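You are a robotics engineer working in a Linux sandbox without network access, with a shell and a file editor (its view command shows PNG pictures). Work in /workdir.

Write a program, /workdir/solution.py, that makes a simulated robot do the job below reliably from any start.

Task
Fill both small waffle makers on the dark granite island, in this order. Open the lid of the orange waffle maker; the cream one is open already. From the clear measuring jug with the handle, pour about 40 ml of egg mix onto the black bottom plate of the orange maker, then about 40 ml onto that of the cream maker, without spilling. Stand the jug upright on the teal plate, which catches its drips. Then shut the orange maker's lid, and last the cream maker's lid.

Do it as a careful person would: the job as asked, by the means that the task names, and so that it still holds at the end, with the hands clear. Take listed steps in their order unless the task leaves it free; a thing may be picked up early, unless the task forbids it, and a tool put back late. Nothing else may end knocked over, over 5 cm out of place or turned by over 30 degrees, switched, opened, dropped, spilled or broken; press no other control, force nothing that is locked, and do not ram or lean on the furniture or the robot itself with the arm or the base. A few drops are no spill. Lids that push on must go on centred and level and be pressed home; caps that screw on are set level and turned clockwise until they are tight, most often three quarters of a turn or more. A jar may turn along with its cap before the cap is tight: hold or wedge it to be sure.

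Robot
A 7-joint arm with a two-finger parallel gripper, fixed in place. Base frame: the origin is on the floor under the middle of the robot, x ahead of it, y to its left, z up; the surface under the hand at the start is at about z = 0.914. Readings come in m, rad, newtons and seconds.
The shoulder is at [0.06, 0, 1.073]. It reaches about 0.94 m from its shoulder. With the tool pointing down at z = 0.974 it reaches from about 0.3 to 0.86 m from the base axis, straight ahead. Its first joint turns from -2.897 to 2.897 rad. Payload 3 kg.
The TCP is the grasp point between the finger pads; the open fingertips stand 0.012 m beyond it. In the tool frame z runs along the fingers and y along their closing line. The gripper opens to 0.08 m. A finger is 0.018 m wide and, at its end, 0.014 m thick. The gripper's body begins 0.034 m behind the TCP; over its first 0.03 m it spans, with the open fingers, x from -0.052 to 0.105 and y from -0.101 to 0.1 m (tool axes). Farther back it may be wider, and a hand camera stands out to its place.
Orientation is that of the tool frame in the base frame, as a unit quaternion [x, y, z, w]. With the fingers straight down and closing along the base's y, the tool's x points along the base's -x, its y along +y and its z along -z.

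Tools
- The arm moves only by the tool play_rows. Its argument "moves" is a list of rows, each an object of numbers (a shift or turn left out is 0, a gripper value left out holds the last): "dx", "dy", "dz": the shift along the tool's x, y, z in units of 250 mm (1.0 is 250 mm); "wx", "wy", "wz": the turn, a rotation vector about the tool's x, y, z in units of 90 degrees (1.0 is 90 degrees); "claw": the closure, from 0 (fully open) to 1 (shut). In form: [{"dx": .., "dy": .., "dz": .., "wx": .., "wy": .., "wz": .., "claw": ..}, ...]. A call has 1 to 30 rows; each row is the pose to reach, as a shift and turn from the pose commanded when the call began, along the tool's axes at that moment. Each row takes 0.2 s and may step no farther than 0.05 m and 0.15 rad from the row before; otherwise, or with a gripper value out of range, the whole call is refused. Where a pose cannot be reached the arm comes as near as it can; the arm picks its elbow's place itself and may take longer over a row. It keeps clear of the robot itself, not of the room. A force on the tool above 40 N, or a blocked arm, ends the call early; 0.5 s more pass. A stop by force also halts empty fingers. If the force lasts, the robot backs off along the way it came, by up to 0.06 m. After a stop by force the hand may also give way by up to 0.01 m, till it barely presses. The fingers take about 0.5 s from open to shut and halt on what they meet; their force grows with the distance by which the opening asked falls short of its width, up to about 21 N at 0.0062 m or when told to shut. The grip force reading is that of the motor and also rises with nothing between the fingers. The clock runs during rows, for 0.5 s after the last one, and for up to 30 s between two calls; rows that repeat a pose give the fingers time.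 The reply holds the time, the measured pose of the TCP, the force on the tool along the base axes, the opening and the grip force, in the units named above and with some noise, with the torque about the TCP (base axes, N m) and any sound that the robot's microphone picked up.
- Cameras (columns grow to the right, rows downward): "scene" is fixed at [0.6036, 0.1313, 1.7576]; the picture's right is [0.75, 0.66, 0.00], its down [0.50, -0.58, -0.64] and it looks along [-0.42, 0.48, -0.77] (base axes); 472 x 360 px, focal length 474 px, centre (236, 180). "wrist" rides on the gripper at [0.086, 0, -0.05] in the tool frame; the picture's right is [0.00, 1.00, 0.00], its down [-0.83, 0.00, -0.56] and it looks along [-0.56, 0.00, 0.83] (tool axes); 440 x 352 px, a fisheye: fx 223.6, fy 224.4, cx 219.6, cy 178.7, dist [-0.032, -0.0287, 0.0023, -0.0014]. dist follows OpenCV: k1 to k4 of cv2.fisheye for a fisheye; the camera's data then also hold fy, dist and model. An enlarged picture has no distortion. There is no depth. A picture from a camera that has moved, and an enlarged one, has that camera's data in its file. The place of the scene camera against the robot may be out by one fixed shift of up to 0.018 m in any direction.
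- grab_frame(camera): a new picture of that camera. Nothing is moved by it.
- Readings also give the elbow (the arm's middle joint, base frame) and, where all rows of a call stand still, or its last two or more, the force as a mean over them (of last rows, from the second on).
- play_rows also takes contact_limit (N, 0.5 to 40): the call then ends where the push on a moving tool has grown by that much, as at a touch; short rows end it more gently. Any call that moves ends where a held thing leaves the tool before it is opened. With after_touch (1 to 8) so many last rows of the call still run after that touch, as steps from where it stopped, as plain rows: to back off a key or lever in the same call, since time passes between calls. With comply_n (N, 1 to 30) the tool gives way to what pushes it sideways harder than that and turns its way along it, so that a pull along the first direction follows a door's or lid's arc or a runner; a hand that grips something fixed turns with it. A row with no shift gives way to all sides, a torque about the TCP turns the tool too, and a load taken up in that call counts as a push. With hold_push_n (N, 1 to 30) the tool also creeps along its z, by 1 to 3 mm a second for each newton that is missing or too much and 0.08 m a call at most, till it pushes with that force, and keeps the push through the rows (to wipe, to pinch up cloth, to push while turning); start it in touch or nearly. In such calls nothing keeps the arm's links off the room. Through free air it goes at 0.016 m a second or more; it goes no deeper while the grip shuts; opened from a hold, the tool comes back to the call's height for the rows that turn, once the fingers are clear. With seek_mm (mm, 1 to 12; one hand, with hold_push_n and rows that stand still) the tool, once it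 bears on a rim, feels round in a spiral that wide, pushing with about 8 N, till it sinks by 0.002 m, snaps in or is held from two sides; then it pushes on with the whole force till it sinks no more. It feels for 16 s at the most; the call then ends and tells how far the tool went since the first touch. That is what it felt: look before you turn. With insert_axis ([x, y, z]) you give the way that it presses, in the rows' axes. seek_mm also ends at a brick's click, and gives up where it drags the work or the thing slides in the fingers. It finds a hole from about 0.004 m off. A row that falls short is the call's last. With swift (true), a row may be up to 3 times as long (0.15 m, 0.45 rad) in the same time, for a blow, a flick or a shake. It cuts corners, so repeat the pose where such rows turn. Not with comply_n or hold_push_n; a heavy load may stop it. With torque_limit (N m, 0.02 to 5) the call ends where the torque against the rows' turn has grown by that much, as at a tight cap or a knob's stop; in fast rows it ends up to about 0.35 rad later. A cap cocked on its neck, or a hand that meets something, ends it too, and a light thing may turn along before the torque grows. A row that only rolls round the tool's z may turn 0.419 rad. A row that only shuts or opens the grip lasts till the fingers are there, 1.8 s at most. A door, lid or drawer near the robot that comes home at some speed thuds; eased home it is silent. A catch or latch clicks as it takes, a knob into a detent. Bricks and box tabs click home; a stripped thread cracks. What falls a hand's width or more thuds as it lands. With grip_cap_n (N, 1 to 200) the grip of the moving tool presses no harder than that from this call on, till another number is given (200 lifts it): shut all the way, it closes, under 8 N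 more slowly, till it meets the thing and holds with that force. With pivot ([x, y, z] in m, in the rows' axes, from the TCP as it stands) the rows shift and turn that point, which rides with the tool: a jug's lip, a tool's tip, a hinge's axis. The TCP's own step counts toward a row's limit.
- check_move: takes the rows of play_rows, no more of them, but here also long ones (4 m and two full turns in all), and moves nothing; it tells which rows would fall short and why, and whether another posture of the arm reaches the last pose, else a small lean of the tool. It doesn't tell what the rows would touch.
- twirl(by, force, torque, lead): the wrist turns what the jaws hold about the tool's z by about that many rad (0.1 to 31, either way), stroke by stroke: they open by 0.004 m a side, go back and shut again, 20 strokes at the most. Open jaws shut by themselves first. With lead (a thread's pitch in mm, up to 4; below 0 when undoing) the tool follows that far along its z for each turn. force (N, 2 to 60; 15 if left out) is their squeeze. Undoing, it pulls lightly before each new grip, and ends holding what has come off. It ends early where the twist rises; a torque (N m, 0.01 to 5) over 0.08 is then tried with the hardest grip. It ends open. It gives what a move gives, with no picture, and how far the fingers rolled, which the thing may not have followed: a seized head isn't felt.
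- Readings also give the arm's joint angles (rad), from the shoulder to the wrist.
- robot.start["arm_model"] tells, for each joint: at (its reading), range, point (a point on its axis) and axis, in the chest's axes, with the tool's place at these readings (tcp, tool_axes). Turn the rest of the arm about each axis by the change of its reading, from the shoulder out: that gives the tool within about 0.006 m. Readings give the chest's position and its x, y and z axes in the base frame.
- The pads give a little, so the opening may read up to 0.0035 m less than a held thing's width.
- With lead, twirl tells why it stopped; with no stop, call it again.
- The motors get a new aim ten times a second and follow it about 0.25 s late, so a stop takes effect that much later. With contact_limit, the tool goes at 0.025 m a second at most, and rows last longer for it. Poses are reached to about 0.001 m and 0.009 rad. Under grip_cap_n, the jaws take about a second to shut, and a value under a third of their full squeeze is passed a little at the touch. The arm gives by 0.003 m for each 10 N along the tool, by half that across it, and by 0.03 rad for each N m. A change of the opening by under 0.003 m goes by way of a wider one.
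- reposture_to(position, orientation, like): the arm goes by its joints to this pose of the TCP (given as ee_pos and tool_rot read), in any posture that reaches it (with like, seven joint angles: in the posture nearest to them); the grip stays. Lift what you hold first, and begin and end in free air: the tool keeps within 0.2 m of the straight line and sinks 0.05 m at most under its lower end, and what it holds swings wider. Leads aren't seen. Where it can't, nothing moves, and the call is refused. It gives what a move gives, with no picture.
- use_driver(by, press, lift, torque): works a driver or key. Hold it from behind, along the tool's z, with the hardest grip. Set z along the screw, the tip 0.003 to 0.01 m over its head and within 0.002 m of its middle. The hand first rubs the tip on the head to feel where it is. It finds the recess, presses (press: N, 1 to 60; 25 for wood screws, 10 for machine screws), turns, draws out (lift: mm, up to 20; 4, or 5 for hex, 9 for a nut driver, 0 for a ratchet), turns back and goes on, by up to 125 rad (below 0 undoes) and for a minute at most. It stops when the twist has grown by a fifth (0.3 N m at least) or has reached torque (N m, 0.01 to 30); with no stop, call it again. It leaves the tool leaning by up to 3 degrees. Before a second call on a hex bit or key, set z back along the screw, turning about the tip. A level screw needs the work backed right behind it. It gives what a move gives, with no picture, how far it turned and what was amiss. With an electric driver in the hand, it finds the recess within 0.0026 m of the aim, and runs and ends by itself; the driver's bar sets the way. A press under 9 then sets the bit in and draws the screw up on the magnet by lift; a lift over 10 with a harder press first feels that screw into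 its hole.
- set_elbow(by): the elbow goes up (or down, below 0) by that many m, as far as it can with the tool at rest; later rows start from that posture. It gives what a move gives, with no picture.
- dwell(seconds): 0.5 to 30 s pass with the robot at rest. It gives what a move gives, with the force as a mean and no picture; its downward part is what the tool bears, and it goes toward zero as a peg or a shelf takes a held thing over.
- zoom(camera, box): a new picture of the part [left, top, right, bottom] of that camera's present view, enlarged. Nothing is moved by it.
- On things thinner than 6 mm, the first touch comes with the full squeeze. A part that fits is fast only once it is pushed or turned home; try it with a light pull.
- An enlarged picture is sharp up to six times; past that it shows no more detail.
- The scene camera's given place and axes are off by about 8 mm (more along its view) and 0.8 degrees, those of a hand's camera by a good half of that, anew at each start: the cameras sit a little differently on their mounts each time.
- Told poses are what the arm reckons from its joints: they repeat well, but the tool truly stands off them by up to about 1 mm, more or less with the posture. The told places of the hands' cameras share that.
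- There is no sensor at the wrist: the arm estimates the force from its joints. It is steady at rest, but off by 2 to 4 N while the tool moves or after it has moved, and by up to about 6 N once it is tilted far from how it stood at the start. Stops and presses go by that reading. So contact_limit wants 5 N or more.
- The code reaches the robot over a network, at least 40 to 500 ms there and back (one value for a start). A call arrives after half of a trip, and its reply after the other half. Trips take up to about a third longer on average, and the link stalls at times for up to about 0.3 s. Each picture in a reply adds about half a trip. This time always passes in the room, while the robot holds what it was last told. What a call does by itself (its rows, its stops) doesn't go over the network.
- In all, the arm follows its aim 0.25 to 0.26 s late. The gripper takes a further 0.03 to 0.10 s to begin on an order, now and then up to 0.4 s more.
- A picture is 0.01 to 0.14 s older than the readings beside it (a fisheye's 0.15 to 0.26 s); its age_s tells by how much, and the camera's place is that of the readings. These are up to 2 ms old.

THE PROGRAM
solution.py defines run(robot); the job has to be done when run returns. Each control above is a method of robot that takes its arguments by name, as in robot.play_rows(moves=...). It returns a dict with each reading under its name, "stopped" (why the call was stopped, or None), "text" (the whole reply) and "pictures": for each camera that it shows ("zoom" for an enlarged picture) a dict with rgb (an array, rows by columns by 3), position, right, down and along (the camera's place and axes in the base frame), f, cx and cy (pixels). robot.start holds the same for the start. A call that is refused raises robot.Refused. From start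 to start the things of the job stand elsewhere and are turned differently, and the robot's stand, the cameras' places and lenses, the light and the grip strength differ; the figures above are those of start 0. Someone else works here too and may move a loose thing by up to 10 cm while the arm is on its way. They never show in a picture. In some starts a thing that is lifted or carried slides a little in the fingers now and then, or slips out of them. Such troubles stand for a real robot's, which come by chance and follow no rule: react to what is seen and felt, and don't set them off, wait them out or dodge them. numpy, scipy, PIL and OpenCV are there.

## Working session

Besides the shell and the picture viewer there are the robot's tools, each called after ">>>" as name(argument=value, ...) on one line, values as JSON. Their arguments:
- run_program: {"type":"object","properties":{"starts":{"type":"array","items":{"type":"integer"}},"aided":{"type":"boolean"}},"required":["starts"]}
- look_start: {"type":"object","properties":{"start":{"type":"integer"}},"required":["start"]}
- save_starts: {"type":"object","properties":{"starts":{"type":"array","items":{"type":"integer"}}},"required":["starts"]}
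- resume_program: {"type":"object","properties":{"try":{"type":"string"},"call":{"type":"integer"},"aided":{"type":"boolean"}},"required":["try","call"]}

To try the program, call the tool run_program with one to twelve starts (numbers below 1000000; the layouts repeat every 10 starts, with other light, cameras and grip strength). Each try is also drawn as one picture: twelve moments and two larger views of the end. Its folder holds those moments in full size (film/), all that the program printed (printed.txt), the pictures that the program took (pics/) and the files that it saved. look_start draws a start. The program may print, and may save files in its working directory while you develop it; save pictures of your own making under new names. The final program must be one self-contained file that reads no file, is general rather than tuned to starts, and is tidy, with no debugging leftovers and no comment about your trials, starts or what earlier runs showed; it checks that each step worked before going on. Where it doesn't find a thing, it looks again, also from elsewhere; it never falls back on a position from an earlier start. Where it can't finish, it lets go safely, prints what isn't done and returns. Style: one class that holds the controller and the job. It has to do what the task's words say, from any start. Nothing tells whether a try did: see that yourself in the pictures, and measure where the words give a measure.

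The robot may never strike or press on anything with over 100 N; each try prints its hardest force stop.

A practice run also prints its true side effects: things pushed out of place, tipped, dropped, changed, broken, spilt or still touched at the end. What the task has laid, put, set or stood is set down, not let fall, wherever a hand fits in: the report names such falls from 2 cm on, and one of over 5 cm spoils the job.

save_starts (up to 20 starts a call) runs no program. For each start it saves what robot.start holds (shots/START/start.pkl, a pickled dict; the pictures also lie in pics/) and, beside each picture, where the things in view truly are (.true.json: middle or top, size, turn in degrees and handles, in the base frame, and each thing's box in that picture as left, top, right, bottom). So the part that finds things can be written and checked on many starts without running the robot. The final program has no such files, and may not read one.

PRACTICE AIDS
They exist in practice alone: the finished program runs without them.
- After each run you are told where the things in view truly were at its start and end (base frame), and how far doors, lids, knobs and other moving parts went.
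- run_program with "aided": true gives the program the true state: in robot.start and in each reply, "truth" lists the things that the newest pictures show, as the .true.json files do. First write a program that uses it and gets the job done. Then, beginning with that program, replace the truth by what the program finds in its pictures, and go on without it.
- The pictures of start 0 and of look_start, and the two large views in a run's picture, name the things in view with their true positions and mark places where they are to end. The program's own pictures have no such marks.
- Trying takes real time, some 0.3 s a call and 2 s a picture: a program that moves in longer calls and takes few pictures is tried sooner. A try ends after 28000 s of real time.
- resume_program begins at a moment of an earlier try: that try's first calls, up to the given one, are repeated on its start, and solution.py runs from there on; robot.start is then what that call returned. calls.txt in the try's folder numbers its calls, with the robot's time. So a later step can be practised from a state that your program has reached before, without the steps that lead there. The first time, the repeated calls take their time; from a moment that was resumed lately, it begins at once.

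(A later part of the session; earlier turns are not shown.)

```bash
cd /workdir; sed -n 830,1240p solution.py
```

```text
                try:
                    self.swing_lid(colour, maker, goal)
                except Trouble as trouble:
                    print(f'Trying the {colour} lid again: {trouble}')
                    self.let_go(0.0)
        raise Trouble(f'the {colour} lid does not follow')

    def swing_lid(self, colour, maker, goal):
        """Pinch the lid's handle across its legs, lightly so that it can turn in the fingers, and lead it round."""
        def pose(angle):
            axes = hand(maker.front, rad(-30) + 0.18 * angle)
            return on_lid(maker._replace(lid=angle), LID_LEGS) - axes @ [-0.002, 0, 0.009], axes

        position, axes = pose(maker.lid)
        self.grip(0.0)
        self.travel(position - 0.05 * axes[:, 2] + (0.08 if maker.lid == SHUT else 0) * UP, axes)
        seen, score = fit_lid(self.photo(), colour, maker)
        if score < 0.25 or apart(seen.middle, maker.middle) > 0.009:
            raise Trouble('the maker is no longer where it was')
        self.move(position - 0.03 * axes[:, 2], axes)
        self.move(position, axes, stride=0.01, contact_limit=15)
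        self.grip(1.0, grip_cap_n=5)
        if abs(self.gap - LID_LEGS_WIDTH) > 0.006:
            raise Trouble('the fingers missed the handle')
        angles = np.linspace(maker.lid, np.clip(goal, rad(3), rad(97)), 22)
        self.play([pose(angle) for angle in angles[1:]])
        self.let_go(0.0)

    # Taking the jug

    def holds_jug(self):
        return self.hold is not None and abs(self.gap - HANDLE_WIDTH) < 0.005

    def take_jug(self):
        """Pick the jug up and bring it into the hold for pouring."""
        for attempt in range(TRIES + 2):
            jug = self.locate_jug(attempt)
            self.rest = self.rest or self.find_rest(jug)
            try:
                self.lift_jug(jug)
                if self.hold.is_sound():
                    self.let_jug_swing()
                if self.hold.can_pour():
                    return
                raise Trouble('it sits badly in the fingers')
            except Trouble as trouble:
                print(f'Trying the jug again: {trouble}')
                self.empty_hand()
            self.rise_to(1.19)
            self.swing_to_hub(1.25)
        raise Trouble('the jug could not be lifted')

    def find_rest(self, jug):
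        """A bare place beside the jug where it can stand for a new grip, and the bearing of its spout there."""
        open_side = bearing(self.hub - jug.middle)
        return bare_place(self.photo(), at_height(jug.middle + 0.13 * heading(open_side), COUNTER)), open_side

    def lift_jug(self, jug):
        """Pinch the top corner of the handle from above, with the camera over the jug, and lift.

        The jug's foot swings toward the handle as it rises; where there is room, the hand moves the other way.
        """
        place = jug.middle + turn(jug.handle * UP) @ PINCH
        easy = hand(arm_bearing(place) + twist_for(jug.handle + math.pi, place), 0)
        self.claw = 0.3
        self.travel(at_height(self.hub, 1.24), turn((arm_bearing(self.hub) - arm_bearing(place)) * UP) @ easy)
        self.travel_toward(place + 0.15 * UP + 0.06 * easy[:, 0], easy)
        self.wait(0.5)
        seen = fit_jug(self.zoom(circle(jug.middle + LIP[2] * UP + 0.01 * heading(jug.handle), 0.085)), jug.middle)
        if not seen or abs(wrap(seen.handle - jug.handle)) > 0.3:
            raise Trouble('it is no longer where it was')
        place, square = seen.middle + turn(seen.handle * UP) @ PINCH, hand(seen.handle + math.pi, 0)
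        try:
            self.move(place + 0.05 * UP, square, contact_limit=12)
            self.move(place, square, stride=0.01, contact_limit=12)
        except Touch:
            self.drag_jug(seen, square)
            raise Trouble('the hand had no room at its handle') from None
        self.grip(1.0, grip_cap_n=200)
        self.adopt_hold(Hold(rad(14), PINCH[0], PINCH[2]))
        if not self.holds_jug():
            raise Trouble('the fingers missed the handle')
        top = place + 0.15 * UP + 0.07 * max(heading(self.rest[1]) @ square[:, 0], 0) * square[:, 0]
        self.move(round_base(arm_bearing(top), min(apart(top, SHOULDER), 0.66), top[2]), easy, stride=0.008)
        self.hold = self.see_hold(self.hold, rad(22))

    def drag_jug(self, jug, axes):
        """Pinch the jug's wall and draw it along the counter, a little toward its resting place."""
        wall = min((jug.middle + 0.135 * UP + side * 0.056 * axes[:, 1] for side in (1, -1)), key=lambda p: apart(p, self.hub))
        way = at_height(self.rest[0] - jug.middle, 0)
        self.rise_to(max(self.position[2] + 0.02, wall[2] + 0.05))
        self.claw = 0.6
        self.move(at_height(wall, self.position[2]), axes, contact_limit=12)
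        self.move(wall, axes, stride=0.01, contact_limit=12)
        self.grip(1.0, grip_cap_n=200)
        self.move(wall + way * 0.045 / max(np.linalg.norm(way), 0.045), stride=0.004)

    def let_jug_swing(self):
        """Lean the hand back while the jug hangs in an eased grip, until the camera looks over its spout."""
        side, lean, squeeze = arm_bearing(self.hub) - 1.3, rad(50), 16
        self.swing_to_hub(1.19, stride=0.025, spin=0.08)
        self.travel(self.position, hand(side, 0), spin=0.1)
        self.grip(1.0, grip_cap_n=squeeze)
        self.move(self.position, hand(side, lean), spin=0.06)
        self.hold = self.hold._replace(swing=self.hold.swing + lean)
        for _ in range(2 * TRIES):
            self.hold = self.see_hold(self.hold._replace(swing=rad(58)), rad(45))
            if self.hold.swing > rad(75) or squeeze < 7:
                break
            if self.hold.swing - lean > rad(10):
                lean += 0.7 * (rad(83) - self.hold.swing)
                self.move(self.position, hand(side, lean), spin=0.06)
            else:
                squeeze *= 0.75
                self.grip(1.0, grip_cap_n=squeeze)
        self.grip(1.0, grip_cap_n=200)
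        self.hold = self.see_hold(self.hold, rad(12))

    def see_hold(self, expected, leeway):
        """How the jug sits in the fingers now."""
        for nudge in (0.01, -0.01, 0):
            if expected.swing - leeway < rad(50):
                picture = self.photo()
            else:
                self.wait(0.5)
                rims = [expected._replace(swing=expected.swing + change).in_tool(RIM * [1.15, 1.15, 1])
                        for change in (-leeway, leeway)]
                picture = self.zoom(self.position + np.concatenate(rims) @ self.axes.T)
            if not self.holds_jug():
                raise Trouble('the jug left the fingers')
            hold = fit_hold(picture, self.position, self.axes, expected, leeway)
            if hold:
                return hold
            self.move(self.position + abs(nudge) * UP + nudge * self.axes[:, 1], stride=0.01)
            leeway = max(leeway, rad(30))
        raise Trouble('the jug cannot be seen in the hand')

    def jug_has_slid(self):
        """Look at the held jug; if it has slid in the fingers, go on from how it sits now."""
        hold = self.see_hold(self.hold, rad(12))
        sights = [h.in_tool(RIM) - self.camera_place for h in (hold, self.hold)]
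        sights = [sight / np.linalg.norm(sight, axis=1, keepdims=True) for sight in sights]
        if np.linalg.norm(sights[0] - sights[1], axis=1).mean() < 0.012:
            return False
        print('The jug has slid in the fingers.')
        self.adopt_hold(hold)
        return True

    def adopt_hold(self, hold):
        """With a new hold the jug's tilt is known less well, so pouring goes on from a little further back."""
        self.hold = hold
        self.onset = max(self.onset - rad(1), DRY_TILT)

    def jug_pose(self, point, place, side, tilt):
        """The tool's pose that brings this point of the held jug to 'place', spout toward 'side'."""
        axes = hand(side, self.hold.swing - tilt)
        return place - axes @ self.hold.in_tool(point), axes

    def jug_tilt(self):
        return self.hold.swing - math.atan2(self.axes[2, 0], -self.axes[2, 2])

    def ease_jug(self):
        """Tilt the held jug back so that nothing can run out, and raise it clear of the things on the counter."""
        lean = self.hold.swing - min(self.jug_tilt(), CARRY_TILT)
        self.move(at_height(self.position, max(self.position[2], 1.19)), hand(side_of(self.axes), lean), stride=0.015, spin=0.04)

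    # Pouring

    def spout_pose(self, maker, tilt, back, above=0.0):
        """The lip 'back' from the plate's middle, as low as the jug's foot allows over the things beside it."""
        side = pour_side(maker)
        foot_drop = LIP[2] * math.cos(tilt) - (TOE[0] - LIP[0]) * math.sin(tilt)
        return self.jug_pose(LIP, maker.middle - back * heading(side) + (max(0.037, foot_drop + 0.008) + above) * UP, side, tilt)

    def reading_pose(self, maker):
        """The pose in which the camera sees the whole plate just past the jug's lip."""
        axes = hand(pour_side(maker), self.hold.swing - READ_TILT)
        sight = turn([0, rad(10), 0]) @ (self.hold.in_tool(LIP) - self.camera_place)
        return maker.middle - axes @ (self.camera_place + 0.335 * sight / np.linalg.norm(sight)), axes

    def insist_on_hold(self):
        if not self.hold.can_pour():
            raise Trouble('the jug sits badly in the fingers')

    def check_hold(self):
        self.jug_has_slid()
        self.insist_on_hold()

    def approach(self, colour):
        """Bring the jug before an open maker. Returns the maker as it stands now."""
        for back, above in ((0.07, 0.06), (0.0, 0.12), (0.07, 0.06), (0.14, 0.12), (0.07, 0.06)):
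            maker = self.makers[colour]
            self.insist_on_hold()
            position, axes = self.spout_pose(maker, CARRY_TILT, back, above)
            self.move(at_height(self.position, max(self.position[2], position[2])),
                      hand(side_of(self.axes), self.hold.swing - CARRY_TILT), stride=0.02, spin=0.06)
            self.travel_toward(position, axes, stride=0.025, spin=0.08)
            seen = find_open_maker(self.photo(), colour, maker.middle, 0.2)
            if seen:
                self.makers[colour], self.places[f'{colour} maker'] = seen, seen.middle
                if apart(seen.middle, maker.middle) < 0.02:
                    self.check_hold()
                    self.move(*self.reading_pose(seen), stride=0.015, spin=0.04)
                    self.wait(0.5)
                    return seen
        raise Trouble(f'the open {colour} maker was not found')

    def see_iron(self, maker):
        """A close picture of the maker's plate, and the maker as it stands in that picture."""
        picture = self.zoom(circle(maker.middle, 0.07))
        middle = fit_iron(picture, maker.middle)
        if middle is None or apart(middle, maker.middle) > 0.01:
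            raise Trouble('the maker is no longer where it was')
        return picture, maker._replace(middle=middle)

    def tip_to(self, maker, tilt):
        """Tip the jug over the plate; coming from afar, make sure first that the plate is under the lip."""
        if tilt > LAST_TILT:
            raise Trouble('no egg mix comes out')
        if self.jug_tilt() < tilt - rad(5):
            self.move(*self.spout_pose(maker, tilt - rad(3), 0.012), stride=0.01, spin=0.02)
            self.see_iron(maker)
        self.move(*self.spout_pose(maker, tilt, 0.012), stride=0.01, spin=0.015)

    def cover_plate(self, maker):
        """Tip the jug little by little until the egg mix has spread over the dry plate."""
        def hues():
            return yellowness(*self.see_iron(maker))

        if self.dry_hue is None:
            from_afar = np.percentile(hues(), 35)
            self.move(*self.spout_pose(maker, self.onset - rad(2), 0.012), stride=0.01, spin=0.02)
            self.dry_hue = min(np.percentile(hues(), 35), from_afar + 0.02)
        step, limit = 0, max(self.onset + rad(3), WET_TILT)
        while self.onset < limit:
            self.tip_to(maker, self.onset + step)
            reached = self.jug_tilt()
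            if not self.jug_has_slid():
                self.onset = reached
            wet = np.mean(hues() > self.dry_hue + 0.035)
            if wet > 0.4:
                break
            self.insist_on_hold()
            step = rad(0.5 if wet > 0.03 else 1.0)
        self.volume = COVERING
        self.onset -= tilt_for(COVERING, self.onset - rad(1.5))
        if wet <= 0.4:
            self.measure(maker)
            self.onset -= tilt_for(self.volume - COVERING, self.onset)

    def measure(self, maker):
        """Stop the flow, draw the jug aside and read the level on the plate once it has settled."""
        if self.jug_tilt() > READ_TILT + rad(1):
            self.move(*self.spout_pose(maker, READ_TILT, 0.012), stride=0.01, spin=0.04)
            self.wait(1.5)
        position, axes = self.reading_pose(maker)
        for aside in (0, 0, 0.02, -0.02):
            self.move(position + aside * axes[:, 1], axes, stride=0.015, spin=0.04)
            self.wait(2.0)
            volume = read_volume(*self.see_iron(maker))
            if volume is not None:
                self.volume = max(volume, 10)
                return
        print('The level on the plate cannot be read; going by the tilt of the jug.')
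        self.volume = max(self.volume, 20) + 10

    def top_up(self, maker):
        """Tip the jug as far as the portion asks, and further while the plate shows less."""
        aim = PORTION
        while self.volume < ENOUGH:
            self.insist_on_hold()
            self.tip_to(maker, self.onset + tilt_for(aim, self.onset))
            before, reached, until, slid = self.volume, self.jug_tilt(), self.time + POURING_TIME, False
            while self.time < until and not slid:
                slid = self.jug_has_slid()
            self.measure(maker)
            if not slid:
                self.onset = reached - tilt_for(self.volume, self.onset)
            if self.volume < ENOUGH:
                # A tilt that has poured gives a little more when it is taken again.
                aim = PORTION - 2 if self.volume > before + 2 else PORTION + 2
                self.check_hold()
        self.onset += tilt_for(self.volume, self.onset)

    def fill(self, colour):
        """Pour one portion onto the plate of an open maker.

        'onset' is the tilt at which the jug, as far as is known, begins to pour onto this plate.
        """
        self.dry_hue, self.volume = None, 0.0
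        for attempt in range(TRIES):
            if not self.holds_jug():
                self.take_jug()
            try:
                maker = self.approach(colour)
                if self.volume:
                    self.measure(maker)
                else:
                    self.cover_plate(maker)
                self.top_up(maker)
                print(f'The {colour} maker holds about {self.volume:.0f} ml.')
                return
            except Trouble as trouble:
                print(f'Going on afresh with the {colour} maker: {trouble}')
                if attempt == 0 and self.holds_jug() and self.hold.can_pour():
                    self.ease_jug()
                else:
                    self.empty_hand()
                    self.set_lid(colour, OPEN)
        raise Trouble(f'the {colour} maker could not be filled')

    # Setting the jug down

    def hover_pose(self, place, side, height):
        """The pose that holds the jug's toe at this height over where it is to stand."""
        tilt = min(self.hold.swing, np.clip(self.hold.swing - rad(43), rad(20), rad(35)))
        return self.jug_pose(TOE, place - TOE[0] * heading(side) + height * UP, side, tilt)

    def carry_over(self, place, side, height):
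        position, axes = self.hover_pose(place, side, height)
        self.rise_to(position[2], stride=0.02)
        self.travel(position, axes, stride=0.025, spin=0.08)

    def stand_jug(self, place, side):
        """Set the jug on its toe, roll it upright as the handle turns in the fingers, and let go."""
        self.move(*self.hover_pose(place, side, 0.025), stride=0.015, spin=0.05)
        self.jug_has_slid()
        self.move(*self.hover_pose(place, side, 0), stride=0.003)
        toe, tilt = place - TOE[0] * heading(side), self.jug_tilt()
        lean = self.hold.swing - tilt
        self.play([(self.jug_pose(TOE, toe, side, tilt * left)[0], hand(side, min(lean, rad(22) + left * (lean - rad(22)))))
                   for left in np.linspace(1, 0, 21)[1:]])
        self.places['jug'] = place
        self.let_go(0.2)

    def empty_hand(self):
        """Stand the jug at its resting place if it is held, and draw the open fingers back."""
        if self.holds_jug():
            self.ease_jug()
            self.carry_over(*self.rest, 0.09)
            self.stand_jug(*self.rest)
        else:
            self.let_go(min(self.claw, 0.3))

    def carry_to_plate(self):
        """Bring the held jug over the teal plate. Returns the plate's middle."""
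        for back in (0.2, 0, 0, 0.28, 0, 0.2, 0):
            place = self.places['teal plate']
            side = arm_bearing(place)
            self.carry_over(place - back * heading(side), side, 0.11 if back else 0.08)
            if not back:
                self.move(*self.hover_pose(place, side, 0.035), stride=0.015)
            plate = find_plate(self.photo(), place, 0.3)
            if plate:
                self.places['teal plate'] = plate.middle
                if not back and apart(plate.middle, place) < 0.015:
                    return plate.middle
        raise Trouble('the teal plate was not found')

    def park_jug(self):
        """Stand the jug on the teal plate, until a look from above shows it upright there."""
        for _ in range(TRIES):
            if not self.holds_jug():
                self.take_jug()
            try:
                self.ease_jug()
                place = self.carry_to_plate()
                self.stand_jug(place, arm_bearing(place))
            except Trouble as trouble:
                print(f'Trying to stand the jug again: {trouble}')
                if self.holds_jug():
                    continue
                self.let_go(0.3)
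            if apart(self.locate_jug().middle, self.locate_plate().middle) < 0.03:
                return
        raise Trouble('the jug could not be stood on the plate')

    # The job

    def run(self):
        steps = [('look round', self.survey),
                 ('open the orange lid', lambda: self.set_lid('orange', OPEN)),
                 ('see that the cream lid is open', lambda: self.set_lid('cream', OPEN)),
                 ('fill the orange maker', lambda: self.fill('orange')),
                 ('fill the cream maker', lambda: self.fill('cream')),
                 ('stand the jug on the teal plate', self.park_jug),
                 ('shut the orange lid', lambda: self.set_lid('orange', SHUT)),
                 ('shut the cream lid', lambda: self.set_lid('cream', SHUT))]
        for done, (_, step) in enumerate(steps):
            try:
                step()
            except (Trouble, self.robot.Refused) as trouble:
                print(f'Stopped: {trouble}. Not done: {"; ".join(name for name, _ in steps[done:])}.')
                try:
                    self.empty_hand()
                    self.rise_to(1.22)
                except (Trouble, self.robot.Refused) as hindrance:
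                    print(f'The hand could not be drawn clear: {hindrance}')
                return
        print('Both makers are filled and shut, and the jug stands on the teal plate.')


def run(robot):
    WaffleJob(robot).run()
```

>>> run_program(starts=[130,131,132,133,134,135,136,137,138,139], aided=false)

```text
start 130: the program ran to its end; ended at 572 s after 321 calls; force stops 0; side effects: none; picture: runs/039_start130/film.png
truly, at the start (base frame, m): orange waffle maker lid middle [0.474, 0.513, 0.981], turned to -0.0 degrees (shut 0.0, open 102.0); measuring jug middle [0.09, 0.441, 0.986], turned 162.0 degrees; orange waffle maker middle [0.481, 0.522, 0.942], turned -126.0 degrees; cream waffle maker middle [0.37, 0.595, 0.943], turned -120.0 degrees; side plate middle [0.22, 0.795, 0.924], turned -180.0 degrees; cream waffle maker lid middle [0.417, 0.676, 1.035], turned to 102.0 degrees (shut 0.0, open 102.0)
truly, at the end (base frame, m): orange waffle maker lid middle [0.473, 0.512, 0.981], turned to -0.0 degrees (shut 0.0, open 102.0); measuring jug middle [0.214, 0.775, 0.993], turned -102.0 degrees; orange waffle maker middle [0.481, 0.521, 0.942], turned -129.0 degrees; cream waffle maker middle [0.371, 0.595, 0.942], turned -120.0 degrees; side plate middle [0.22, 0.795, 0.924], turned -180.0 degrees; cream waffle maker lid middle [0.365, 0.584, 0.981], turned to -0.0 degrees (shut 0.0, open 102.0); green pinch bowl middle [0.25, 0.525, 0.935], turned -180.0 degrees; white pinch bowl middle [0.247, 0.628, 0.935], turned 180.0 degrees
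truly, parts that move: orange waffle maker lid turns from 0 (shut) to 102 (open) degrees: -0 at the start, -0 to 102 on the way, -0 at the end; cream waffle maker lid turns from 0 (shut) to 102 (open) degrees: 102 at the start, -0 to 102 on the way, -0 at the end; pulse key slides from 0 (shut) to 2 (open) mm: -0 at the start, -0 to -0 on the way, -0 at the end; blend key slides from 0 (shut) to 2 (open) mm: -0 at the start, -0 to -0 on the way, -0 at the end; power key slides from 0 (shut) to 2 (open) mm: -0 at the start, -0 to -0 on the way, -0 at the end
Trying the jug again: the hand had no room at its handle
The orange maker holds about 43 ml.
The jug has slid in the fingers.
The cream maker holds about 42 ml.
Both makers are filled and shut, and the jug stands on the teal plate.

start 131: the program ran to its end; ended at 311 s after 243 calls; force stops 0; side effects: none; picture: runs/039_start131/film.png
truly, at the start (base frame, m): orange waffle maker lid middle [0.698, 0.027, 0.981], turned to -0.0 degrees (shut 0.0, open 102.0); measuring jug middle [0.393, 0.244, 0.986], turned 135.0 degrees; orange waffle maker middle [0.71, 0.029, 0.942], turned -171.0 degrees; cream waffle maker middle [0.683, 0.159, 0.943], turned -165.0 degrees; side plate middle [0.769, 0.436, 0.924], turned 50.0 degrees; cream waffle maker lid middle [0.773, 0.183, 1.035], turned to 102.0 degrees (shut 0.0, open 102.0); blender cup middle [0.297, 0.47, 1.195], turned 139.0 degrees; blender lid middle [0.297, 0.47, 1.107], turned 139.0 degrees; pulse key middle [0.25, 0.361, 1.016], slid to -0.0 (shut 0.0, open 0.002); blend key middle [0.223, 0.385, 1.016], slid to -0.0 (shut 0.0, open 0.002); power key middle [0.196, 0.409, 1.016], slid to -0.0 (shut 0.0, open 0.002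); blender base middle [0.28, 0.456, 1.02], turned 139.0 degrees; square white bowl middle [0.506, 0.392, 0.945], turned 143.0 degrees
truly, at the end (base frame, m): orange waffle maker lid middle [0.699, 0.026, 0.981], turned to -0.0 degrees (shut 0.0, open 102.0); measuring jug middle [0.748, 0.423, 0.993], turned -148.0 degrees; orange waffle maker middle [0.711, 0.028, 0.942], turned -169.0 degrees; cream waffle maker middle [0.682, 0.156, 0.942], turned -166.0 degrees; side plate middle [0.769, 0.436, 0.924], turned 50.0 degrees; cream waffle maker lid middle [0.67, 0.154, 0.981], turned to -0.0 degrees (shut 0.0, open 102.0); green pinch bowl middle [0.548, 0.195, 0.935], turned 135.0 degrees; white pinch bowl middle [0.619, 0.269, 0.935], turned 135.0 degrees
truly, parts that move: orange waffle maker lid turns from 0 (shut) to 102 (open) degrees: -0 at the start, -0 to 102 on the way, -0 at the end; cream waffle maker lid turns from 0 (shut) to 102 (open) degrees: 102 at the start, -0 to 102 on the way, -0 at the end; pulse key slides from 0 (shut) to 2 (open) mm: -0 at the start, -0 to -0 on the way, -0 at the end; blend key slides from 0 (shut) to 2 (open) mm: -0 at the start, -0 to -0 on the way, -0 at the end; power key slides from 0 (shut) to 2 (open) mm: -0 at the start, -0 to -0 on the way, -0 at the end
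The orange maker holds about 41 ml.
The cream maker holds about 42 ml.
Both makers are filled and shut, and the jug stands on the teal plate.

start 132: the program ran to its end; ended at 385 s after 240 calls; force stops 0; side effects: none; picture: runs/039_start132/film.png
truly, at the start (base frame, m): orange waffle maker lid middle [0.425, 0.463, 0.981], turned to -0.0 degrees (shut 0.0, open 102.0); measuring jug middle [0.056, 0.4, 0.986], turned 180.0 degrees; orange waffle maker middle [0.431, 0.472, 0.942], turned -126.0 degrees; cream waffle maker middle [0.321, 0.545, 0.943], turned -120.0 degrees; side plate middle [0.195, 0.84, 0.924], turned 96.0 degrees; cream waffle maker lid middle [0.367, 0.626, 1.035], turned to 102.0 degrees (shut 0.0, open 102.0); green pinch bowl middle [0.2, 0.475, 0.935], turned -180.0 degrees; blender cup middle [-0.172, 0.492, 1.195], turned -176.0 degrees; white pinch bowl middle [0.197, 0.578, 0.935], turned 180.0 degrees; pulse key middle [-0.129, 0.382, 1.016], slid to -0.0 (shut 0.0, open 0.002); square white bowl middle [0.03, 0.585, 0.945], turned -172.0 degrees
truly, at the end (base frame, m): orange waffle maker lid middle [0.423, 0.462, 0.981], turned to -0.0 degrees (shut 0.0, open 102.0); measuring jug middle [0.195, 0.824, 0.993], turned -99.0 degrees; orange waffle maker middle [0.43, 0.471, 0.942], turned -126.0 degrees; cream waffle maker middle [0.32, 0.543, 0.942], turned -121.0 degrees; side plate middle [0.195, 0.84, 0.924], turned 96.0 degrees; cream waffle maker lid middle [0.314, 0.533, 0.981], turned to -0.0 degrees (shut 0.0, open 102.0); green pinch bowl middle [0.2, 0.475, 0.935], turned -180.0 degrees; white pinch bowl middle [0.197, 0.578, 0.935], turned 180.0 degrees
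truly, parts that move: orange waffle maker lid turns from 0 (shut) to 102 (open) degrees: -0 at the start, -0 to 102 on the way, -0 at the end; cream waffle maker lid turns from 0 (shut) to 102 (open) degrees: 102 at the start, -0 to 102 on the way, -0 at the end; pulse key slides from 0 (shut) to 2 (open) mm: -0 at the start, -0 to -0 on the way, -0 at the end; blend key slides from 0 (shut) to 2 (open) mm: -0 at the start, -0 to -0 on the way, -0 at the end; power key slides from 0 (shut) to 2 (open) mm: -0 at the start, -0 to -0 on the way, -0 at the end
The orange maker holds about 45 ml.
The cream maker holds about 37 ml.
Both makers are filled and shut, and the jug stands on the teal plate.

start 133: the program ran to its end; ended at 314 s after 244 calls; force stops 0; side effects: none; picture: runs/039_start133/film.png
truly, at the start (base frame, m): orange waffle maker lid middle [0.424, 0.513, 0.981], turned to -0.0 degrees (shut 0.0, open 102.0); measuring jug middle [0.055, 0.45, 0.986], turned 180.0 degrees; orange waffle maker middle [0.431, 0.522, 0.942], turned -126.0 degrees; cream waffle maker middle [0.32, 0.595, 0.943], turned -120.0 degrees; side plate middle [0.215, 0.858, 0.924], turned -178.0 degrees; cream waffle maker lid middle [0.367, 0.676, 1.035], turned to 102.0 degrees (shut 0.0, open 102.0)
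truly, at the end (base frame, m): orange waffle maker lid middle [0.421, 0.513, 0.981], turned to -0.0 degrees (shut 0.0, open 102.0); measuring jug middle [0.214, 0.842, 0.993], turned -101.0 degrees; orange waffle maker middle [0.428, 0.523, 0.942], turned -125.0 degrees; cream waffle maker middle [0.321, 0.593, 0.942], turned -121.0 degrees; side plate middle [0.215, 0.858, 0.924], turned -178.0 degrees; cream waffle maker lid middle [0.315, 0.583, 0.981], turned to -0.0 degrees (shut 0.0, open 102.0); green pinch bowl middle [0.2, 0.525, 0.935], turned -180.0 degrees; white pinch bowl middle [0.197, 0.628, 0.935], turned 180.0 degrees
truly, parts that move: orange waffle maker lid turns from 0 (shut) to 102 (open) degrees: -0 at the start, -0 to 102 on the way, -0 at the end; cream waffle maker lid turns from 0 (shut) to 102 (open) degrees: 102 at the start, -0 to 102 on the way, -0 at the end; pulse key slides from 0 (shut) to 2 (open) mm: -0 at the start, -0 to -0 on the way, -0 at the end; blend key slides from 0 (shut) to 2 (open) mm: -0 at the start, -0 to -0 on the way, -0 at the end; power key slides from 0 (shut) to 2 (open) mm: -0 at the start, -0 to -0 on the way, -0 at the end
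The orange maker holds about 41 ml.
The cream maker holds about 38 ml.
Both makers are filled and shut, and the jug stands on the teal plate.

start 134: the program ran to its end; ended at 325 s after 240 calls; force stops 0; side effects: none; picture: runs/039_start134/film.png
truly, at the start (base frame, m): orange waffle maker lid middle [0.474, 0.413, 0.981], turned to -0.0 degrees (shut 0.0, open 102.0); measuring jug middle [0.081, 0.334, 0.986], turned 179.0 degrees; orange waffle maker middle [0.481, 0.422, 0.942], turned -126.0 degrees; cream waffle maker middle [0.37, 0.495, 0.943], turned -120.0 degrees; side plate middle [0.22, 0.695, 0.924], turned 180.0 degrees; cream waffle maker lid middle [0.417, 0.576, 1.035], turned to 102.0 degrees (shut 0.0, open 102.0); blender cup middle [-0.122, 0.442, 1.195], turned -176.0 degrees; blender lid middle [-0.122, 0.442, 1.107], turned -176.0 degrees; pulse key middle [-0.079, 0.332, 1.016], slid to -0.0 (shut 0.0, open 0.002); square white bowl middle [0.08, 0.535, 0.945], turned -172.0 degrees; blend key middle [-0.115, 0.33, 1.016], slid to -0.0 (shut 0.0, open 0.002); blender base middle [-0.125, 0.421, 1.02], turned -176.0 degrees; green pinch bowl middle [0.25, 0.425, 0.935], turned -180.0 degrees; white pinch bowl middle [0.247, 0.528, 0.935], turned 180.0 degrees; power key middle [-0.15, 0.327, 1.016], slid to -0.0 (shut 0.0, open 0.002); fork middle [0.09, 0.708, 0.925], turned -92.0 degrees
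truly, at the end (base frame, m): orange waffle maker lid middle [0.474, 0.413, 0.981], turned to -0.0 degrees (shut 0.0, open 102.0); measuring jug middle [0.216, 0.674, 0.993], turned -103.0 degrees; orange waffle maker middle [0.481, 0.423, 0.942], turned -127.0 degrees; cream waffle maker middle [0.37, 0.494, 0.942], turned -119.0 degrees; side plate middle [0.22, 0.695, 0.924], turned 180.0 degrees; cream waffle maker lid middle [0.364, 0.484, 0.981], turned to -0.0 degrees (shut 0.0, open 102.0); green pinch bowl middle [0.25, 0.425, 0.935], turned -180.0 degrees; white pinch bowl middle [0.247, 0.528, 0.935], turned 180.0 degrees
truly, parts that move: orange waffle maker lid turns from 0 (shut) to 102 (open) degrees: -0 at the start, -0 to 102 on the way, -0 at the end; cream waffle maker lid turns from 0 (shut) to 102 (open) degrees: 102 at the start, -0 to 102 on the way, -0 at the end; pulse key slides from 0 (shut) to 2 (open) mm: -0 at the start, -0 to -0 on the way, -0 at the end; blend key slides from 0 (shut) to 2 (open) mm: -0 at the start, -0 to -0 on the way, -0 at the end; power key slides from 0 (shut) to 2 (open) mm: -0 at the start, -0 to -0 on the way, -0 at the end
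The orange maker holds about 45 ml.
The cream maker holds about 38 ml.
Both makers are filled and shut, and the jug stands on the teal plate.

start 135: the program ran to its end; ended at 361 s after 259 calls; force stops 0; side effects: none; picture: runs/039_start135/film.png
truly, at the start (base frame, m): orange waffle maker lid middle [0.474, 0.413, 0.981], turned to -0.0 degrees (shut 0.0, open 102.0); measuring jug middle [0.09, 0.327, 0.986], turned 165.0 degrees; orange waffle maker middle [0.481, 0.422, 0.942], turned -126.0 degrees; cream waffle maker middle [0.37, 0.495, 0.943], turned -120.0 degrees; side plate middle [0.22, 0.695, 0.924], turned 180.0 degrees; cream waffle maker lid middle [0.417, 0.576, 1.035], turned to 102.0 degrees (shut 0.0, open 102.0); blender cup middle [-0.122, 0.442, 1.195], turned -176.0 degrees; blender lid middle [-0.122, 0.442, 1.107], turned -176.0 degrees; square white bowl middle [0.08, 0.535, 0.945], turned -172.0 degrees; pulse key middle [-0.079, 0.332, 1.016], slid to -0.0 (shut 0.0, open 0.002); blender base middle [-0.125, 0.421, 1.02], turned -176.0 degrees; blend key middle [-0.115, 0.33, 1.016], slid to -0.0 (shut 0.0, open 0.002); green pinch bowl middle [0.25, 0.425, 0.935], turned -180.0 degrees; white pinch bowl middle [0.247, 0.528, 0.935], turned 180.0 degrees; power key middle [-0.15, 0.327, 1.016], slid to -0.0 (shut 0.0, open 0.002); fork middle [0.09, 0.708, 0.925], turned -92.0 degrees
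truly, at the end (base frame, m): orange waffle maker lid middle [0.474, 0.412, 0.981], turned to -0.0 degrees (shut 0.0, open 102.0); measuring jug middle [0.217, 0.672, 0.993], turned -104.0 degrees; orange waffle maker middle [0.481, 0.421, 0.942], turned -127.0 degrees; cream waffle maker middle [0.371, 0.493, 0.942], turned -122.0 degrees; side plate middle [0.22, 0.695, 0.924], turned 180.0 degrees; cream waffle maker lid middle [0.365, 0.483, 0.981], turned to -0.0 degrees (shut 0.0, open 102.0); green pinch bowl middle [0.25, 0.425, 0.935], turned -180.0 degrees; white pinch bowl middle [0.247, 0.528, 0.935], turned 180.0 degrees
truly, parts that move: orange waffle maker lid turns from 0 (shut) to 102 (open) degrees: -0 at the start, -0 to 102 on the way, -0 at the end; cream waffle maker lid turns from 0 (shut) to 102 (open) degrees: 102 at the start, -0 to 102 on the way, -0 at the end; pulse key slides from 0 (shut) to 2 (open) mm: -0 at the start, -0 to -0 on the way, -0 at the end; blend key slides from 0 (shut) to 2 (open) mm: -0 at the start, -0 to -0 on the way, -0 at the end; power key slides from 0 (shut) to 2 (open) mm: -0 at the start, -0 to -0 on the way, -0 at the end
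The orange maker holds about 44 ml.
The cream maker holds about 43 ml.
Both makers are filled and shut, and the jug stands on the teal plate.

start 136: the program ran to its end; ended at 396 s after 234 calls; force stops 0; side effects: none; picture: runs/039_start136/film.png
truly, at the start (base frame, m): orange waffle maker lid middle [0.425, 0.513, 0.981], turned to -0.0 degrees (shut 0.0, open 102.0); measuring jug middle [0.03, 0.433, 0.986], turned -98.0 degrees; orange waffle maker middle [0.431, 0.522, 0.942], turned -126.0 degrees; cream waffle maker middle [0.321, 0.595, 0.943], turned -120.0 degrees; side plate middle [0.17, 0.795, 0.924], turned 180.0 degrees; cream waffle maker lid middle [0.367, 0.676, 1.035], turned to 102.0 degrees (shut 0.0, open 102.0); blender cup middle [-0.172, 0.542, 1.195], turned -176.0 degrees; green pinch bowl middle [0.2, 0.525, 0.935], turned -180.0 degrees; pulse key middle [-0.129, 0.432, 1.016], slid to -0.0 (shut 0.0, open 0.002); square white bowl middle [0.03, 0.635, 0.945], turned -172.0 degrees; white pinch bowl middle [0.197, 0.628, 0.935], turned 180.0 degrees; blend key middle [-0.164, 0.43, 1.016], slid to -0.0 (shut 0.0, open 0.002); blender base middle [-0.175, 0.521, 1.02], turned -176.0 degrees; power key middle [-0.2, 0.427, 1.016], slid to -0.0 (shut 0.0, open 0.002); fork middle [0.04, 0.808, 0.925], turned -92.0 degrees
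truly, at the end (base frame, m): orange waffle maker lid middle [0.423, 0.514, 0.981], turned to -0.0 degrees (shut 0.0, open 102.0); measuring jug middle [0.169, 0.776, 0.993], turned -98.0 degrees; orange waffle maker middle [0.431, 0.523, 0.942], turned -129.0 degrees; cream waffle maker middle [0.32, 0.595, 0.942], turned -119.0 degrees; side plate middle [0.17, 0.795, 0.924], turned 180.0 degrees; cream waffle maker lid middle [0.314, 0.584, 0.981], turned to -0.0 degrees (shut 0.0, open 102.0); green pinch bowl middle [0.2, 0.525, 0.935], turned -180.0 degrees; white pinch bowl middle [0.197, 0.628, 0.935], turned 180.0 degrees
truly, parts that move: orange waffle maker lid turns from 0 (shut) to 102 (open) degrees: -0 at the start, -0 to 102 on the way, -0 at the end; cream waffle maker lid turns from 0 (shut) to 102 (open) degrees: 102 at the start, -0 to 102 on the way, -0 at the end; pulse key slides from 0 (shut) to 2 (open) mm: -0 at the start, -0 to -0 on the way, -0 at the end; blend key slides from 0 (shut) to 2 (open) mm: -0 at the start, -0 to -0 on the way, -0 at the end; power key slides from 0 (shut) to 2 (open) mm: -0 at the start, -0 to -0 on the way, -0 at the end
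The orange maker holds about 40 ml.
The cream maker holds about 41 ml.
Both makers are filled and shut, and the jug stands on the teal plate.

start 137: the program ran to its end; ended at 330 s after 280 calls; force stops 0; side effects: none; picture: runs/039_start137/film.png
truly, at the start (base frame, m): orange waffle maker lid middle [0.627, 0.027, 0.981], turned to -0.0 degrees (shut 0.0, open 102.0); measuring jug middle [0.322, 0.244, 0.986], turned 135.0 degrees; orange waffle maker middle [0.639, 0.029, 0.942], turned -171.0 degrees; cream waffle maker middle [0.612, 0.159, 0.943], turned -165.0 degrees; side plate middle [0.724, 0.46, 0.924], turned 132.0 degrees; cream waffle maker lid middle [0.702, 0.183, 1.035], turned to 102.0 degrees (shut 0.0, open 102.0); green pinch bowl middle [0.477, 0.195, 0.935], turned 135.0 degrees
truly, at the end (base frame, m): orange waffle maker lid middle [0.627, 0.027, 0.981], turned to -0.0 degrees (shut 0.0, open 102.0); measuring jug middle [0.709, 0.446, 0.993], turned -146.0 degrees; orange waffle maker middle [0.639, 0.029, 0.942], turned -172.0 degrees; cream waffle maker middle [0.612, 0.158, 0.942], turned -165.0 degrees; side plate middle [0.724, 0.46, 0.924], turned 132.0 degrees; cream waffle maker lid middle [0.6, 0.155, 0.981], turned to -0.0 degrees (shut 0.0, open 102.0); green pinch bowl middle [0.477, 0.195, 0.935], turned 135.0 degrees; white pinch bowl middle [0.548, 0.269, 0.935], turned 135.0 degrees
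truly, parts that move: orange waffle maker lid turns from 0 (shut) to 102 (open) degrees: -0 at the start, -0 to 102 on the way, -0 at the end; cream waffle maker lid turns from 0 (shut) to 102 (open) degrees: 102 at the start, -0 to 102 on the way, -0 at the end; pulse key slides from 0 (shut) to 2 (open) mm: -0 at the start, -0 to -0 on the way, -0 at the end; blend key slides from 0 (shut) to 2 (open) mm: -0 at the start, -0 to -0 on the way, -0 at the end; power key slides from 0 (shut) to 2 (open) mm: -0 at the start, -0 to -0 on the way, -0 at the end
The jug has slid in the fingers.
The orange maker holds about 42 ml.
The cream maker holds about 48 ml.
The jug has slid in the fingers.
Both makers are filled and shut, and the jug stands on the teal plate.

start 138: the program ran to its end; ended at 365 s after 250 calls; force stops 0; side effects: none; picture: runs/039_start138/film.png
truly, at the start (base frame, m): orange waffle maker lid middle [0.424, 0.463, 0.981], turned to -0.0 degrees (shut 0.0, open 102.0); measuring jug middle [0.055, 0.38, 0.986], turned -5.0 degrees; orange waffle maker middle [0.431, 0.472, 0.942], turned -126.0 degrees; cream waffle maker middle [0.32, 0.545, 0.943], turned -120.0 degrees; side plate middle [0.17, 0.745, 0.924], turned -180.0 degrees; cream waffle maker lid middle [0.367, 0.626, 1.035], turned to 102.0 degrees (shut 0.0, open 102.0)
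truly, at the end (base frame, m): orange waffle maker lid middle [0.425, 0.463, 0.981], turned to -0.0 degrees (shut 0.0, open 102.0); measuring jug middle [0.166, 0.729, 0.993], turned -98.0 degrees; orange waffle maker middle [0.431, 0.473, 0.942], turned -123.0 degrees; cream waffle maker middle [0.317, 0.544, 0.942], turned -117.0 degrees; side plate middle [0.17, 0.745, 0.924], turned -180.0 degrees; cream waffle maker lid middle [0.312, 0.534, 0.981], turned to -0.0 degrees (shut 0.0, open 102.0); green pinch bowl middle [0.2, 0.475, 0.935], turned -180.0 degrees; white pinch bowl middle [0.197, 0.578, 0.935], turned 180.0 degrees
truly, parts that move: orange waffle maker lid turns from 0 (shut) to 102 (open) degrees: -0 at the start, -0 to 102 on the way, -0 at the end; cream waffle maker lid turns from 0 (shut) to 102 (open) degrees: 102 at the start, -0 to 102 on the way, -0 at the end; pulse key slides from 0 (shut) to 2 (open) mm: -0 at the start, -0 to -0 on the way, -0 at the end; blend key slides from 0 (shut) to 2 (open) mm: -0 at the start, -0 to -0 on the way, -0 at the end; power key slides from 0 (shut) to 2 (open) mm: -0 at the start, -0 to -0 on the way, -0 at the end
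The jug has slid in the fingers.
The orange maker holds about 42 ml.
The cream maker holds about 38 ml.
Both makers are filled and shut, and the jug stands on the teal plate.

start 139: the program ran to its end; ended at 356 s after 241 calls; force stops 0; side effects: none; picture: runs/039_start139/film.png
truly, at the start (base frame, m): orange waffle maker lid middle [0.474, 0.413, 0.981], turned to -0.0 degrees (shut 0.0, open 102.0); measuring jug middle [0.097, 0.361, 0.986], turned 0.0 degrees; orange waffle maker middle [0.481, 0.422, 0.942], turned -126.0 degrees; cream waffle maker middle [0.37, 0.495, 0.943], turned -120.0 degrees; side plate middle [0.22, 0.695, 0.924], turned -180.0 degrees; cream waffle maker lid middle [0.417, 0.576, 1.035], turned to 102.0 degrees (shut 0.0, open 102.0)
truly, at the end (base frame, m): orange waffle maker lid middle [0.473, 0.412, 0.981], turned to -0.0 degrees (shut 0.0, open 102.0); measuring jug middle [0.217, 0.675, 0.993], turned -103.0 degrees; orange waffle maker middle [0.48, 0.422, 0.942], turned -126.0 degrees; cream waffle maker middle [0.371, 0.494, 0.942], turned -121.0 degrees; side plate middle [0.22, 0.695, 0.924], turned -180.0 degrees; cream waffle maker lid middle [0.365, 0.484, 0.981], turned to -0.0 degrees (shut 0.0, open 102.0); green pinch bowl middle [0.25, 0.425, 0.935], turned -180.0 degrees; white pinch bowl middle [0.247, 0.528, 0.935], turned 180.0 degrees
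truly, parts that move: orange waffle maker lid turns from 0 (shut) to 102 (open) degrees: -0 at the start, -0 to 102 on the way, -0 at the end; cream waffle maker lid turns from 0 (shut) to 102 (open) degrees: 102 at the start, -0 to 102 on the way, -0 at the end; pulse key slides from 0 (shut) to 2 (open) mm: -0 at the start, -0 to -0 on the way, -0 at the end; blend key slides from 0 (shut) to 2 (open) mm: -0 at the start, -0 to -0 on the way, -0 at the end; power key slides from 0 (shut) to 2 (open) mm: -0 at the start, -0 to -0 on the way, -0 at the end
The orange maker holds about 37 ml.
The cream maker holds about 39 ml.
Both makers are filled and shut, and the jug stands on the teal plate.
```

View /workdir/runs/039_start130/film.png

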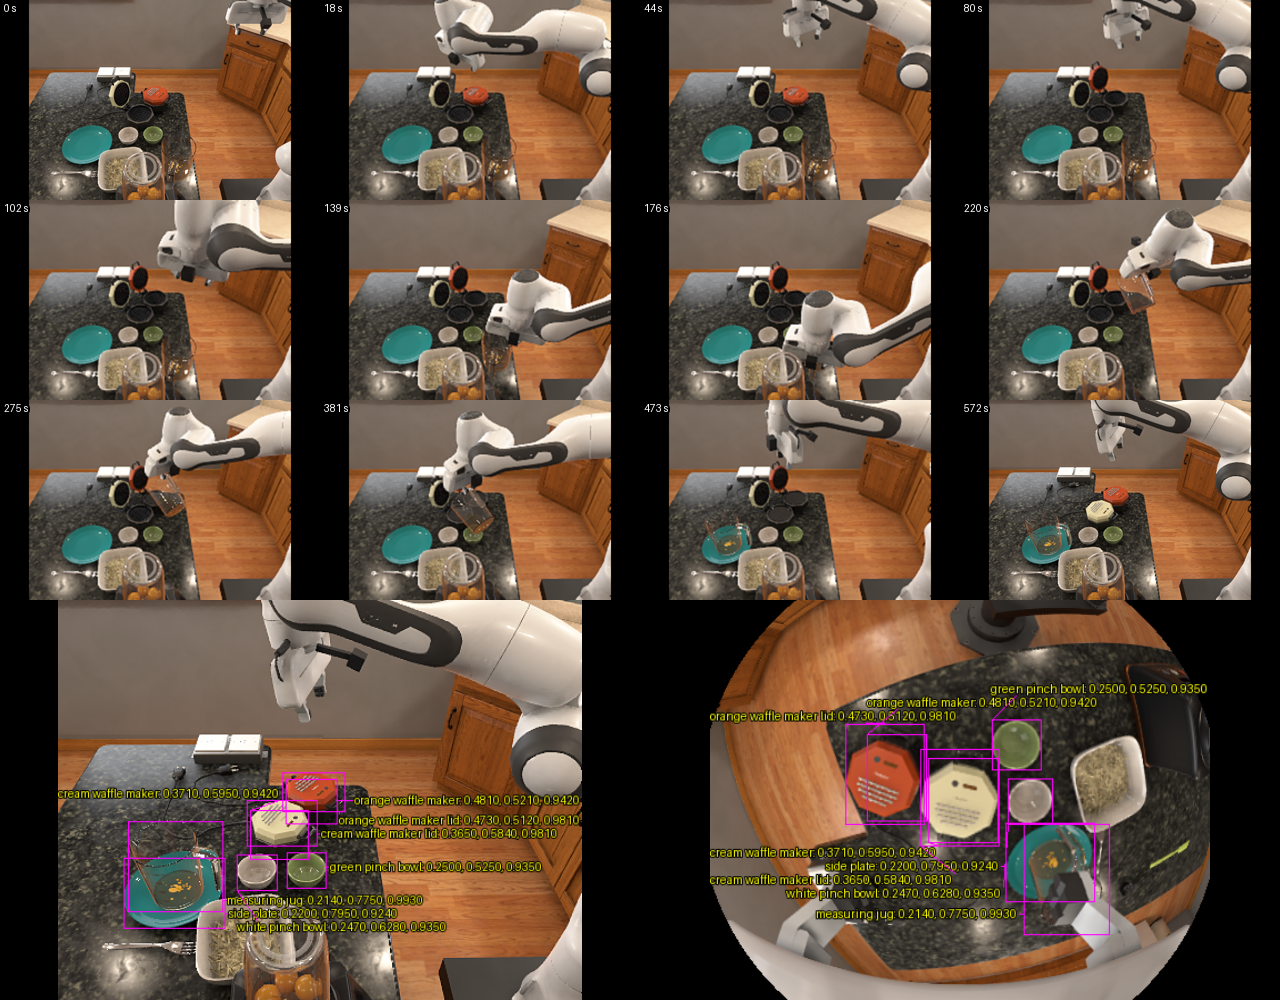

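View /workdir/runs/039_start137/film.png

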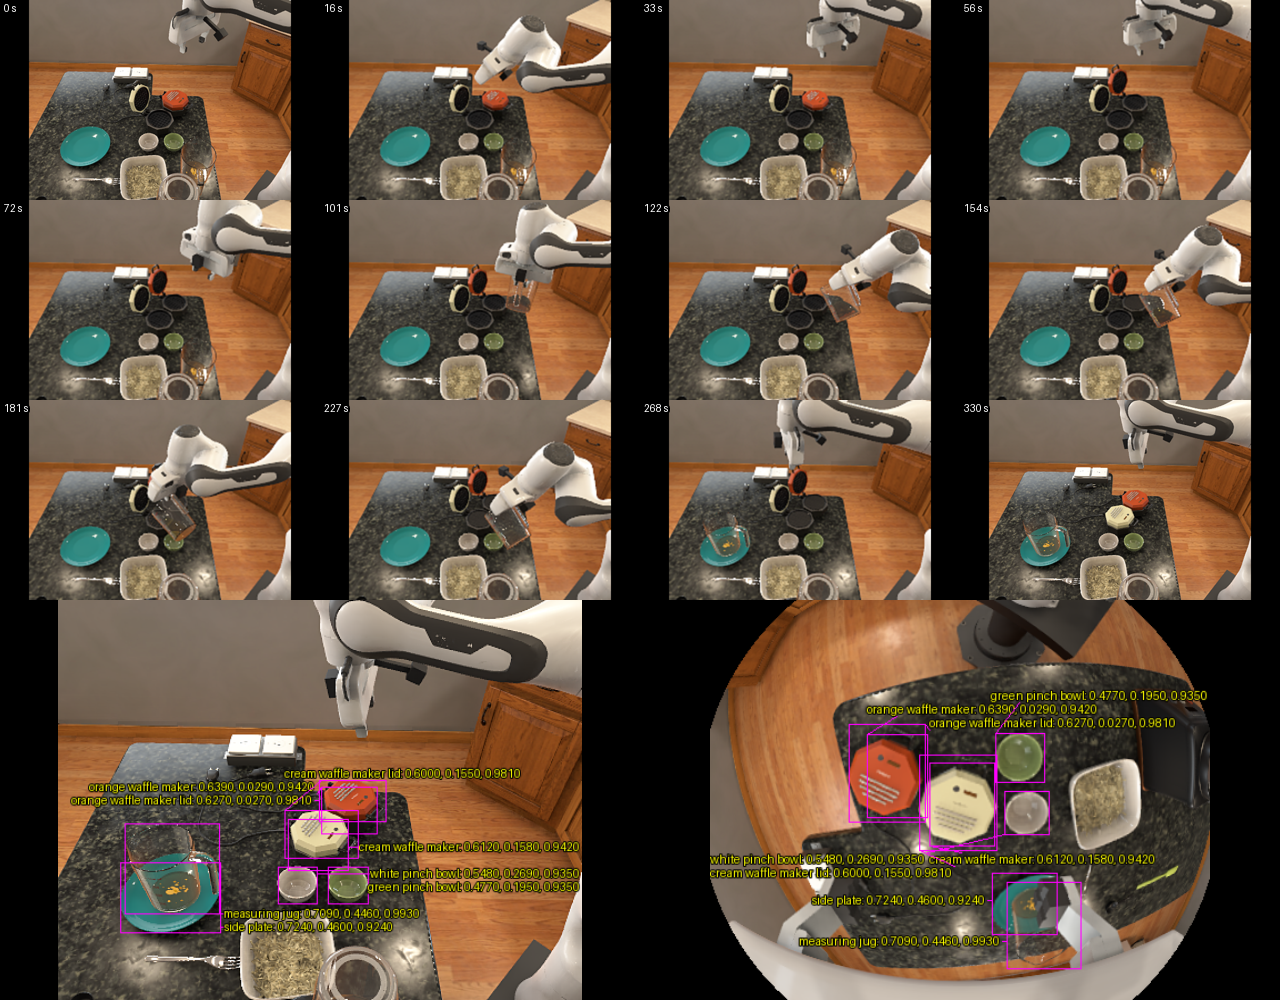

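```bash
cd /workdir; ls runs/039_start130; grep -n -i -E "stop|touch|contact" runs/039_start130/calls.txt | head -20; sed -n 40,100p runs/039_start130/calls.txt | cut -c1-200; ls runs/039_start137/pics | wc -l; ls tmp | head -80
```

```text
calls.txt
film
film.png
pics
printed.txt
solution.py
40 78.1 s set_elbow
41 79.6 s dwell
42 80.1 s grab_frame
43 82.6 s play_rows
44 83.9 s set_elbow
45 85.3 s dwell
46 85.8 s grab_frame
47 89.3 s play_rows
48 90.6 s set_elbow
49 92.1 s dwell
50 92.6 s grab_frame
51 93.4 s zoom
52 95.8 s play_rows
53 97.2 s set_elbow
54 98.7 s dwell
55 99.2 s grab_frame
56 100.0 s zoom
57 102.1 s dwell
58 102.7 s grab_frame
59 105.3 s play_rows
60 106.6 s set_elbow
61 109.9 s play_rows
62 111.2 s set_elbow
63 112.7 s dwell
64 113.2 s zoom
65 120.2 s play_rows
66 123.1 s play_rows
67 124.5 s play_rows
68 129.8 s play_rows
69 132.9 s play_rows
70 134.2 s play_rows
71 135.8 s dwell
72 139.2 s play_rows
73 141.2 s play_rows
74 142.7 s dwell
75 144.3 s play_rows
76 145.9 s play_rows
77 147.9 s play_rows
78 149.2 s set_elbow
79 152.1 s play_rows
80 153.4 s set_elbow
81 154.8 s dwell
82 155.3 s grab_frame
83 156.2 s zoom
84 159.8 s play_rows
85 161.1 s set_elbow
86 163.4 s play_rows
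87 164.7 s set_elbow
88 166.2 s dwell
89 166.7 s zoom
90 173.0 s play_rows
91 176.0 s play_rows
92 177.6 s play_rows
93 179.1 s dwell
94 184.3 s play_rows
95 185.8 s dwell
96 186.4 s grab_frame
97 190.6 s play_rows
98 191.9 s set_elbow
99 194.0 s play_rows
100 195.4 s set_elbow
162
a.png
ap.py
b.png
cast.py
cast2.py
dev_026
dev_027
dev_028
dev_029
dev_030
dev_032
dev_033
dev_038
ed.py
f.py
f1.py
f2.py
f3.py
f4.py
f5.py
f6.py
fing.pkl
fj.py
h10.py
h5.py
h6.py
h7.py
h8.py
h9.py
hold2.py
hold3.py
hold4.py
hset.pkl
hset.py
jug1.py
jug2.py
jug3.py
lev.py
lev2.py
lev3.py
lev4.py
lev5.py
lev6.py
lev7.py
lev8.py
lg.sh
m_scene.png
m_wrist.png
mk.py
mk2.py
mk3.py
mk4.py
mk5.py
mk6.py
mont.py
mounts.pkl
mounts27.pkl
mv.py
names.py
pl1.py
pl2.py
r1.py
r2.py
r3.py
r4.py
rep.py
rest1.py
rest2.py
s1.py
sh58.py
sl.py
sol_025.py
solution_033.py
solution_038.py
t1.py
t_cal.py
t_col.py
t_find.py
t_hold.py
t_lev.py
```

```bash
cd /workdir; python3 -c "
from PIL import Image, ImageDraw
S=[131,132,133,134,135,136,138,139]
M=Image.new('RGB',(4*420,2*340))
for i,s in enumerate(S):
    im=Image.open(f'runs/039_start{s}/film.png').convert('RGB').crop((58,660,478,1000))
    ImageDraw.Draw(im).text((4,4),str(s),fill='white')
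    M.paste(im,((i%4)*420,(i//4)*340))
M.save('tmp/ends039.png')
"; cmp solution.py runs/039_start139/solution.py && echo same; grep -h -E "Trying|slid|afresh|Stopped|cannot" -c runs/039_start13*/printed.txt; grep -E "Trying|slid|afresh|Stopped|cannot" runs/038_start*/printed.txt runs/039_start*/printed.txt
```

```text
same
2
0
0
0
0
0
0
2
1
0
runs/038_start110/printed.txt:Trying the jug again: a move was stopped: stopped in row 21: the held thing left the tool; the commanded pose is now the measured one
runs/038_start113/printed.txt:The jug has slid in the fingers.
runs/038_start114/printed.txt:The jug has slid in the fingers.
runs/038_start115/printed.txt:Trying the jug again: a move was stopped: stopped in row 12: the held thing left the tool; the commanded pose is now the measured one
runs/039_start130/printed.txt:Trying the jug again: the hand had no room at its handle
runs/039_start130/printed.txt:The jug has slid in the fingers.
runs/039_start137/printed.txt:The jug has slid in the fingers.
runs/039_start137/printed.txt:The jug has slid in the fingers.
runs/039_start138/printed.txt:The jug has slid in the fingers.
```

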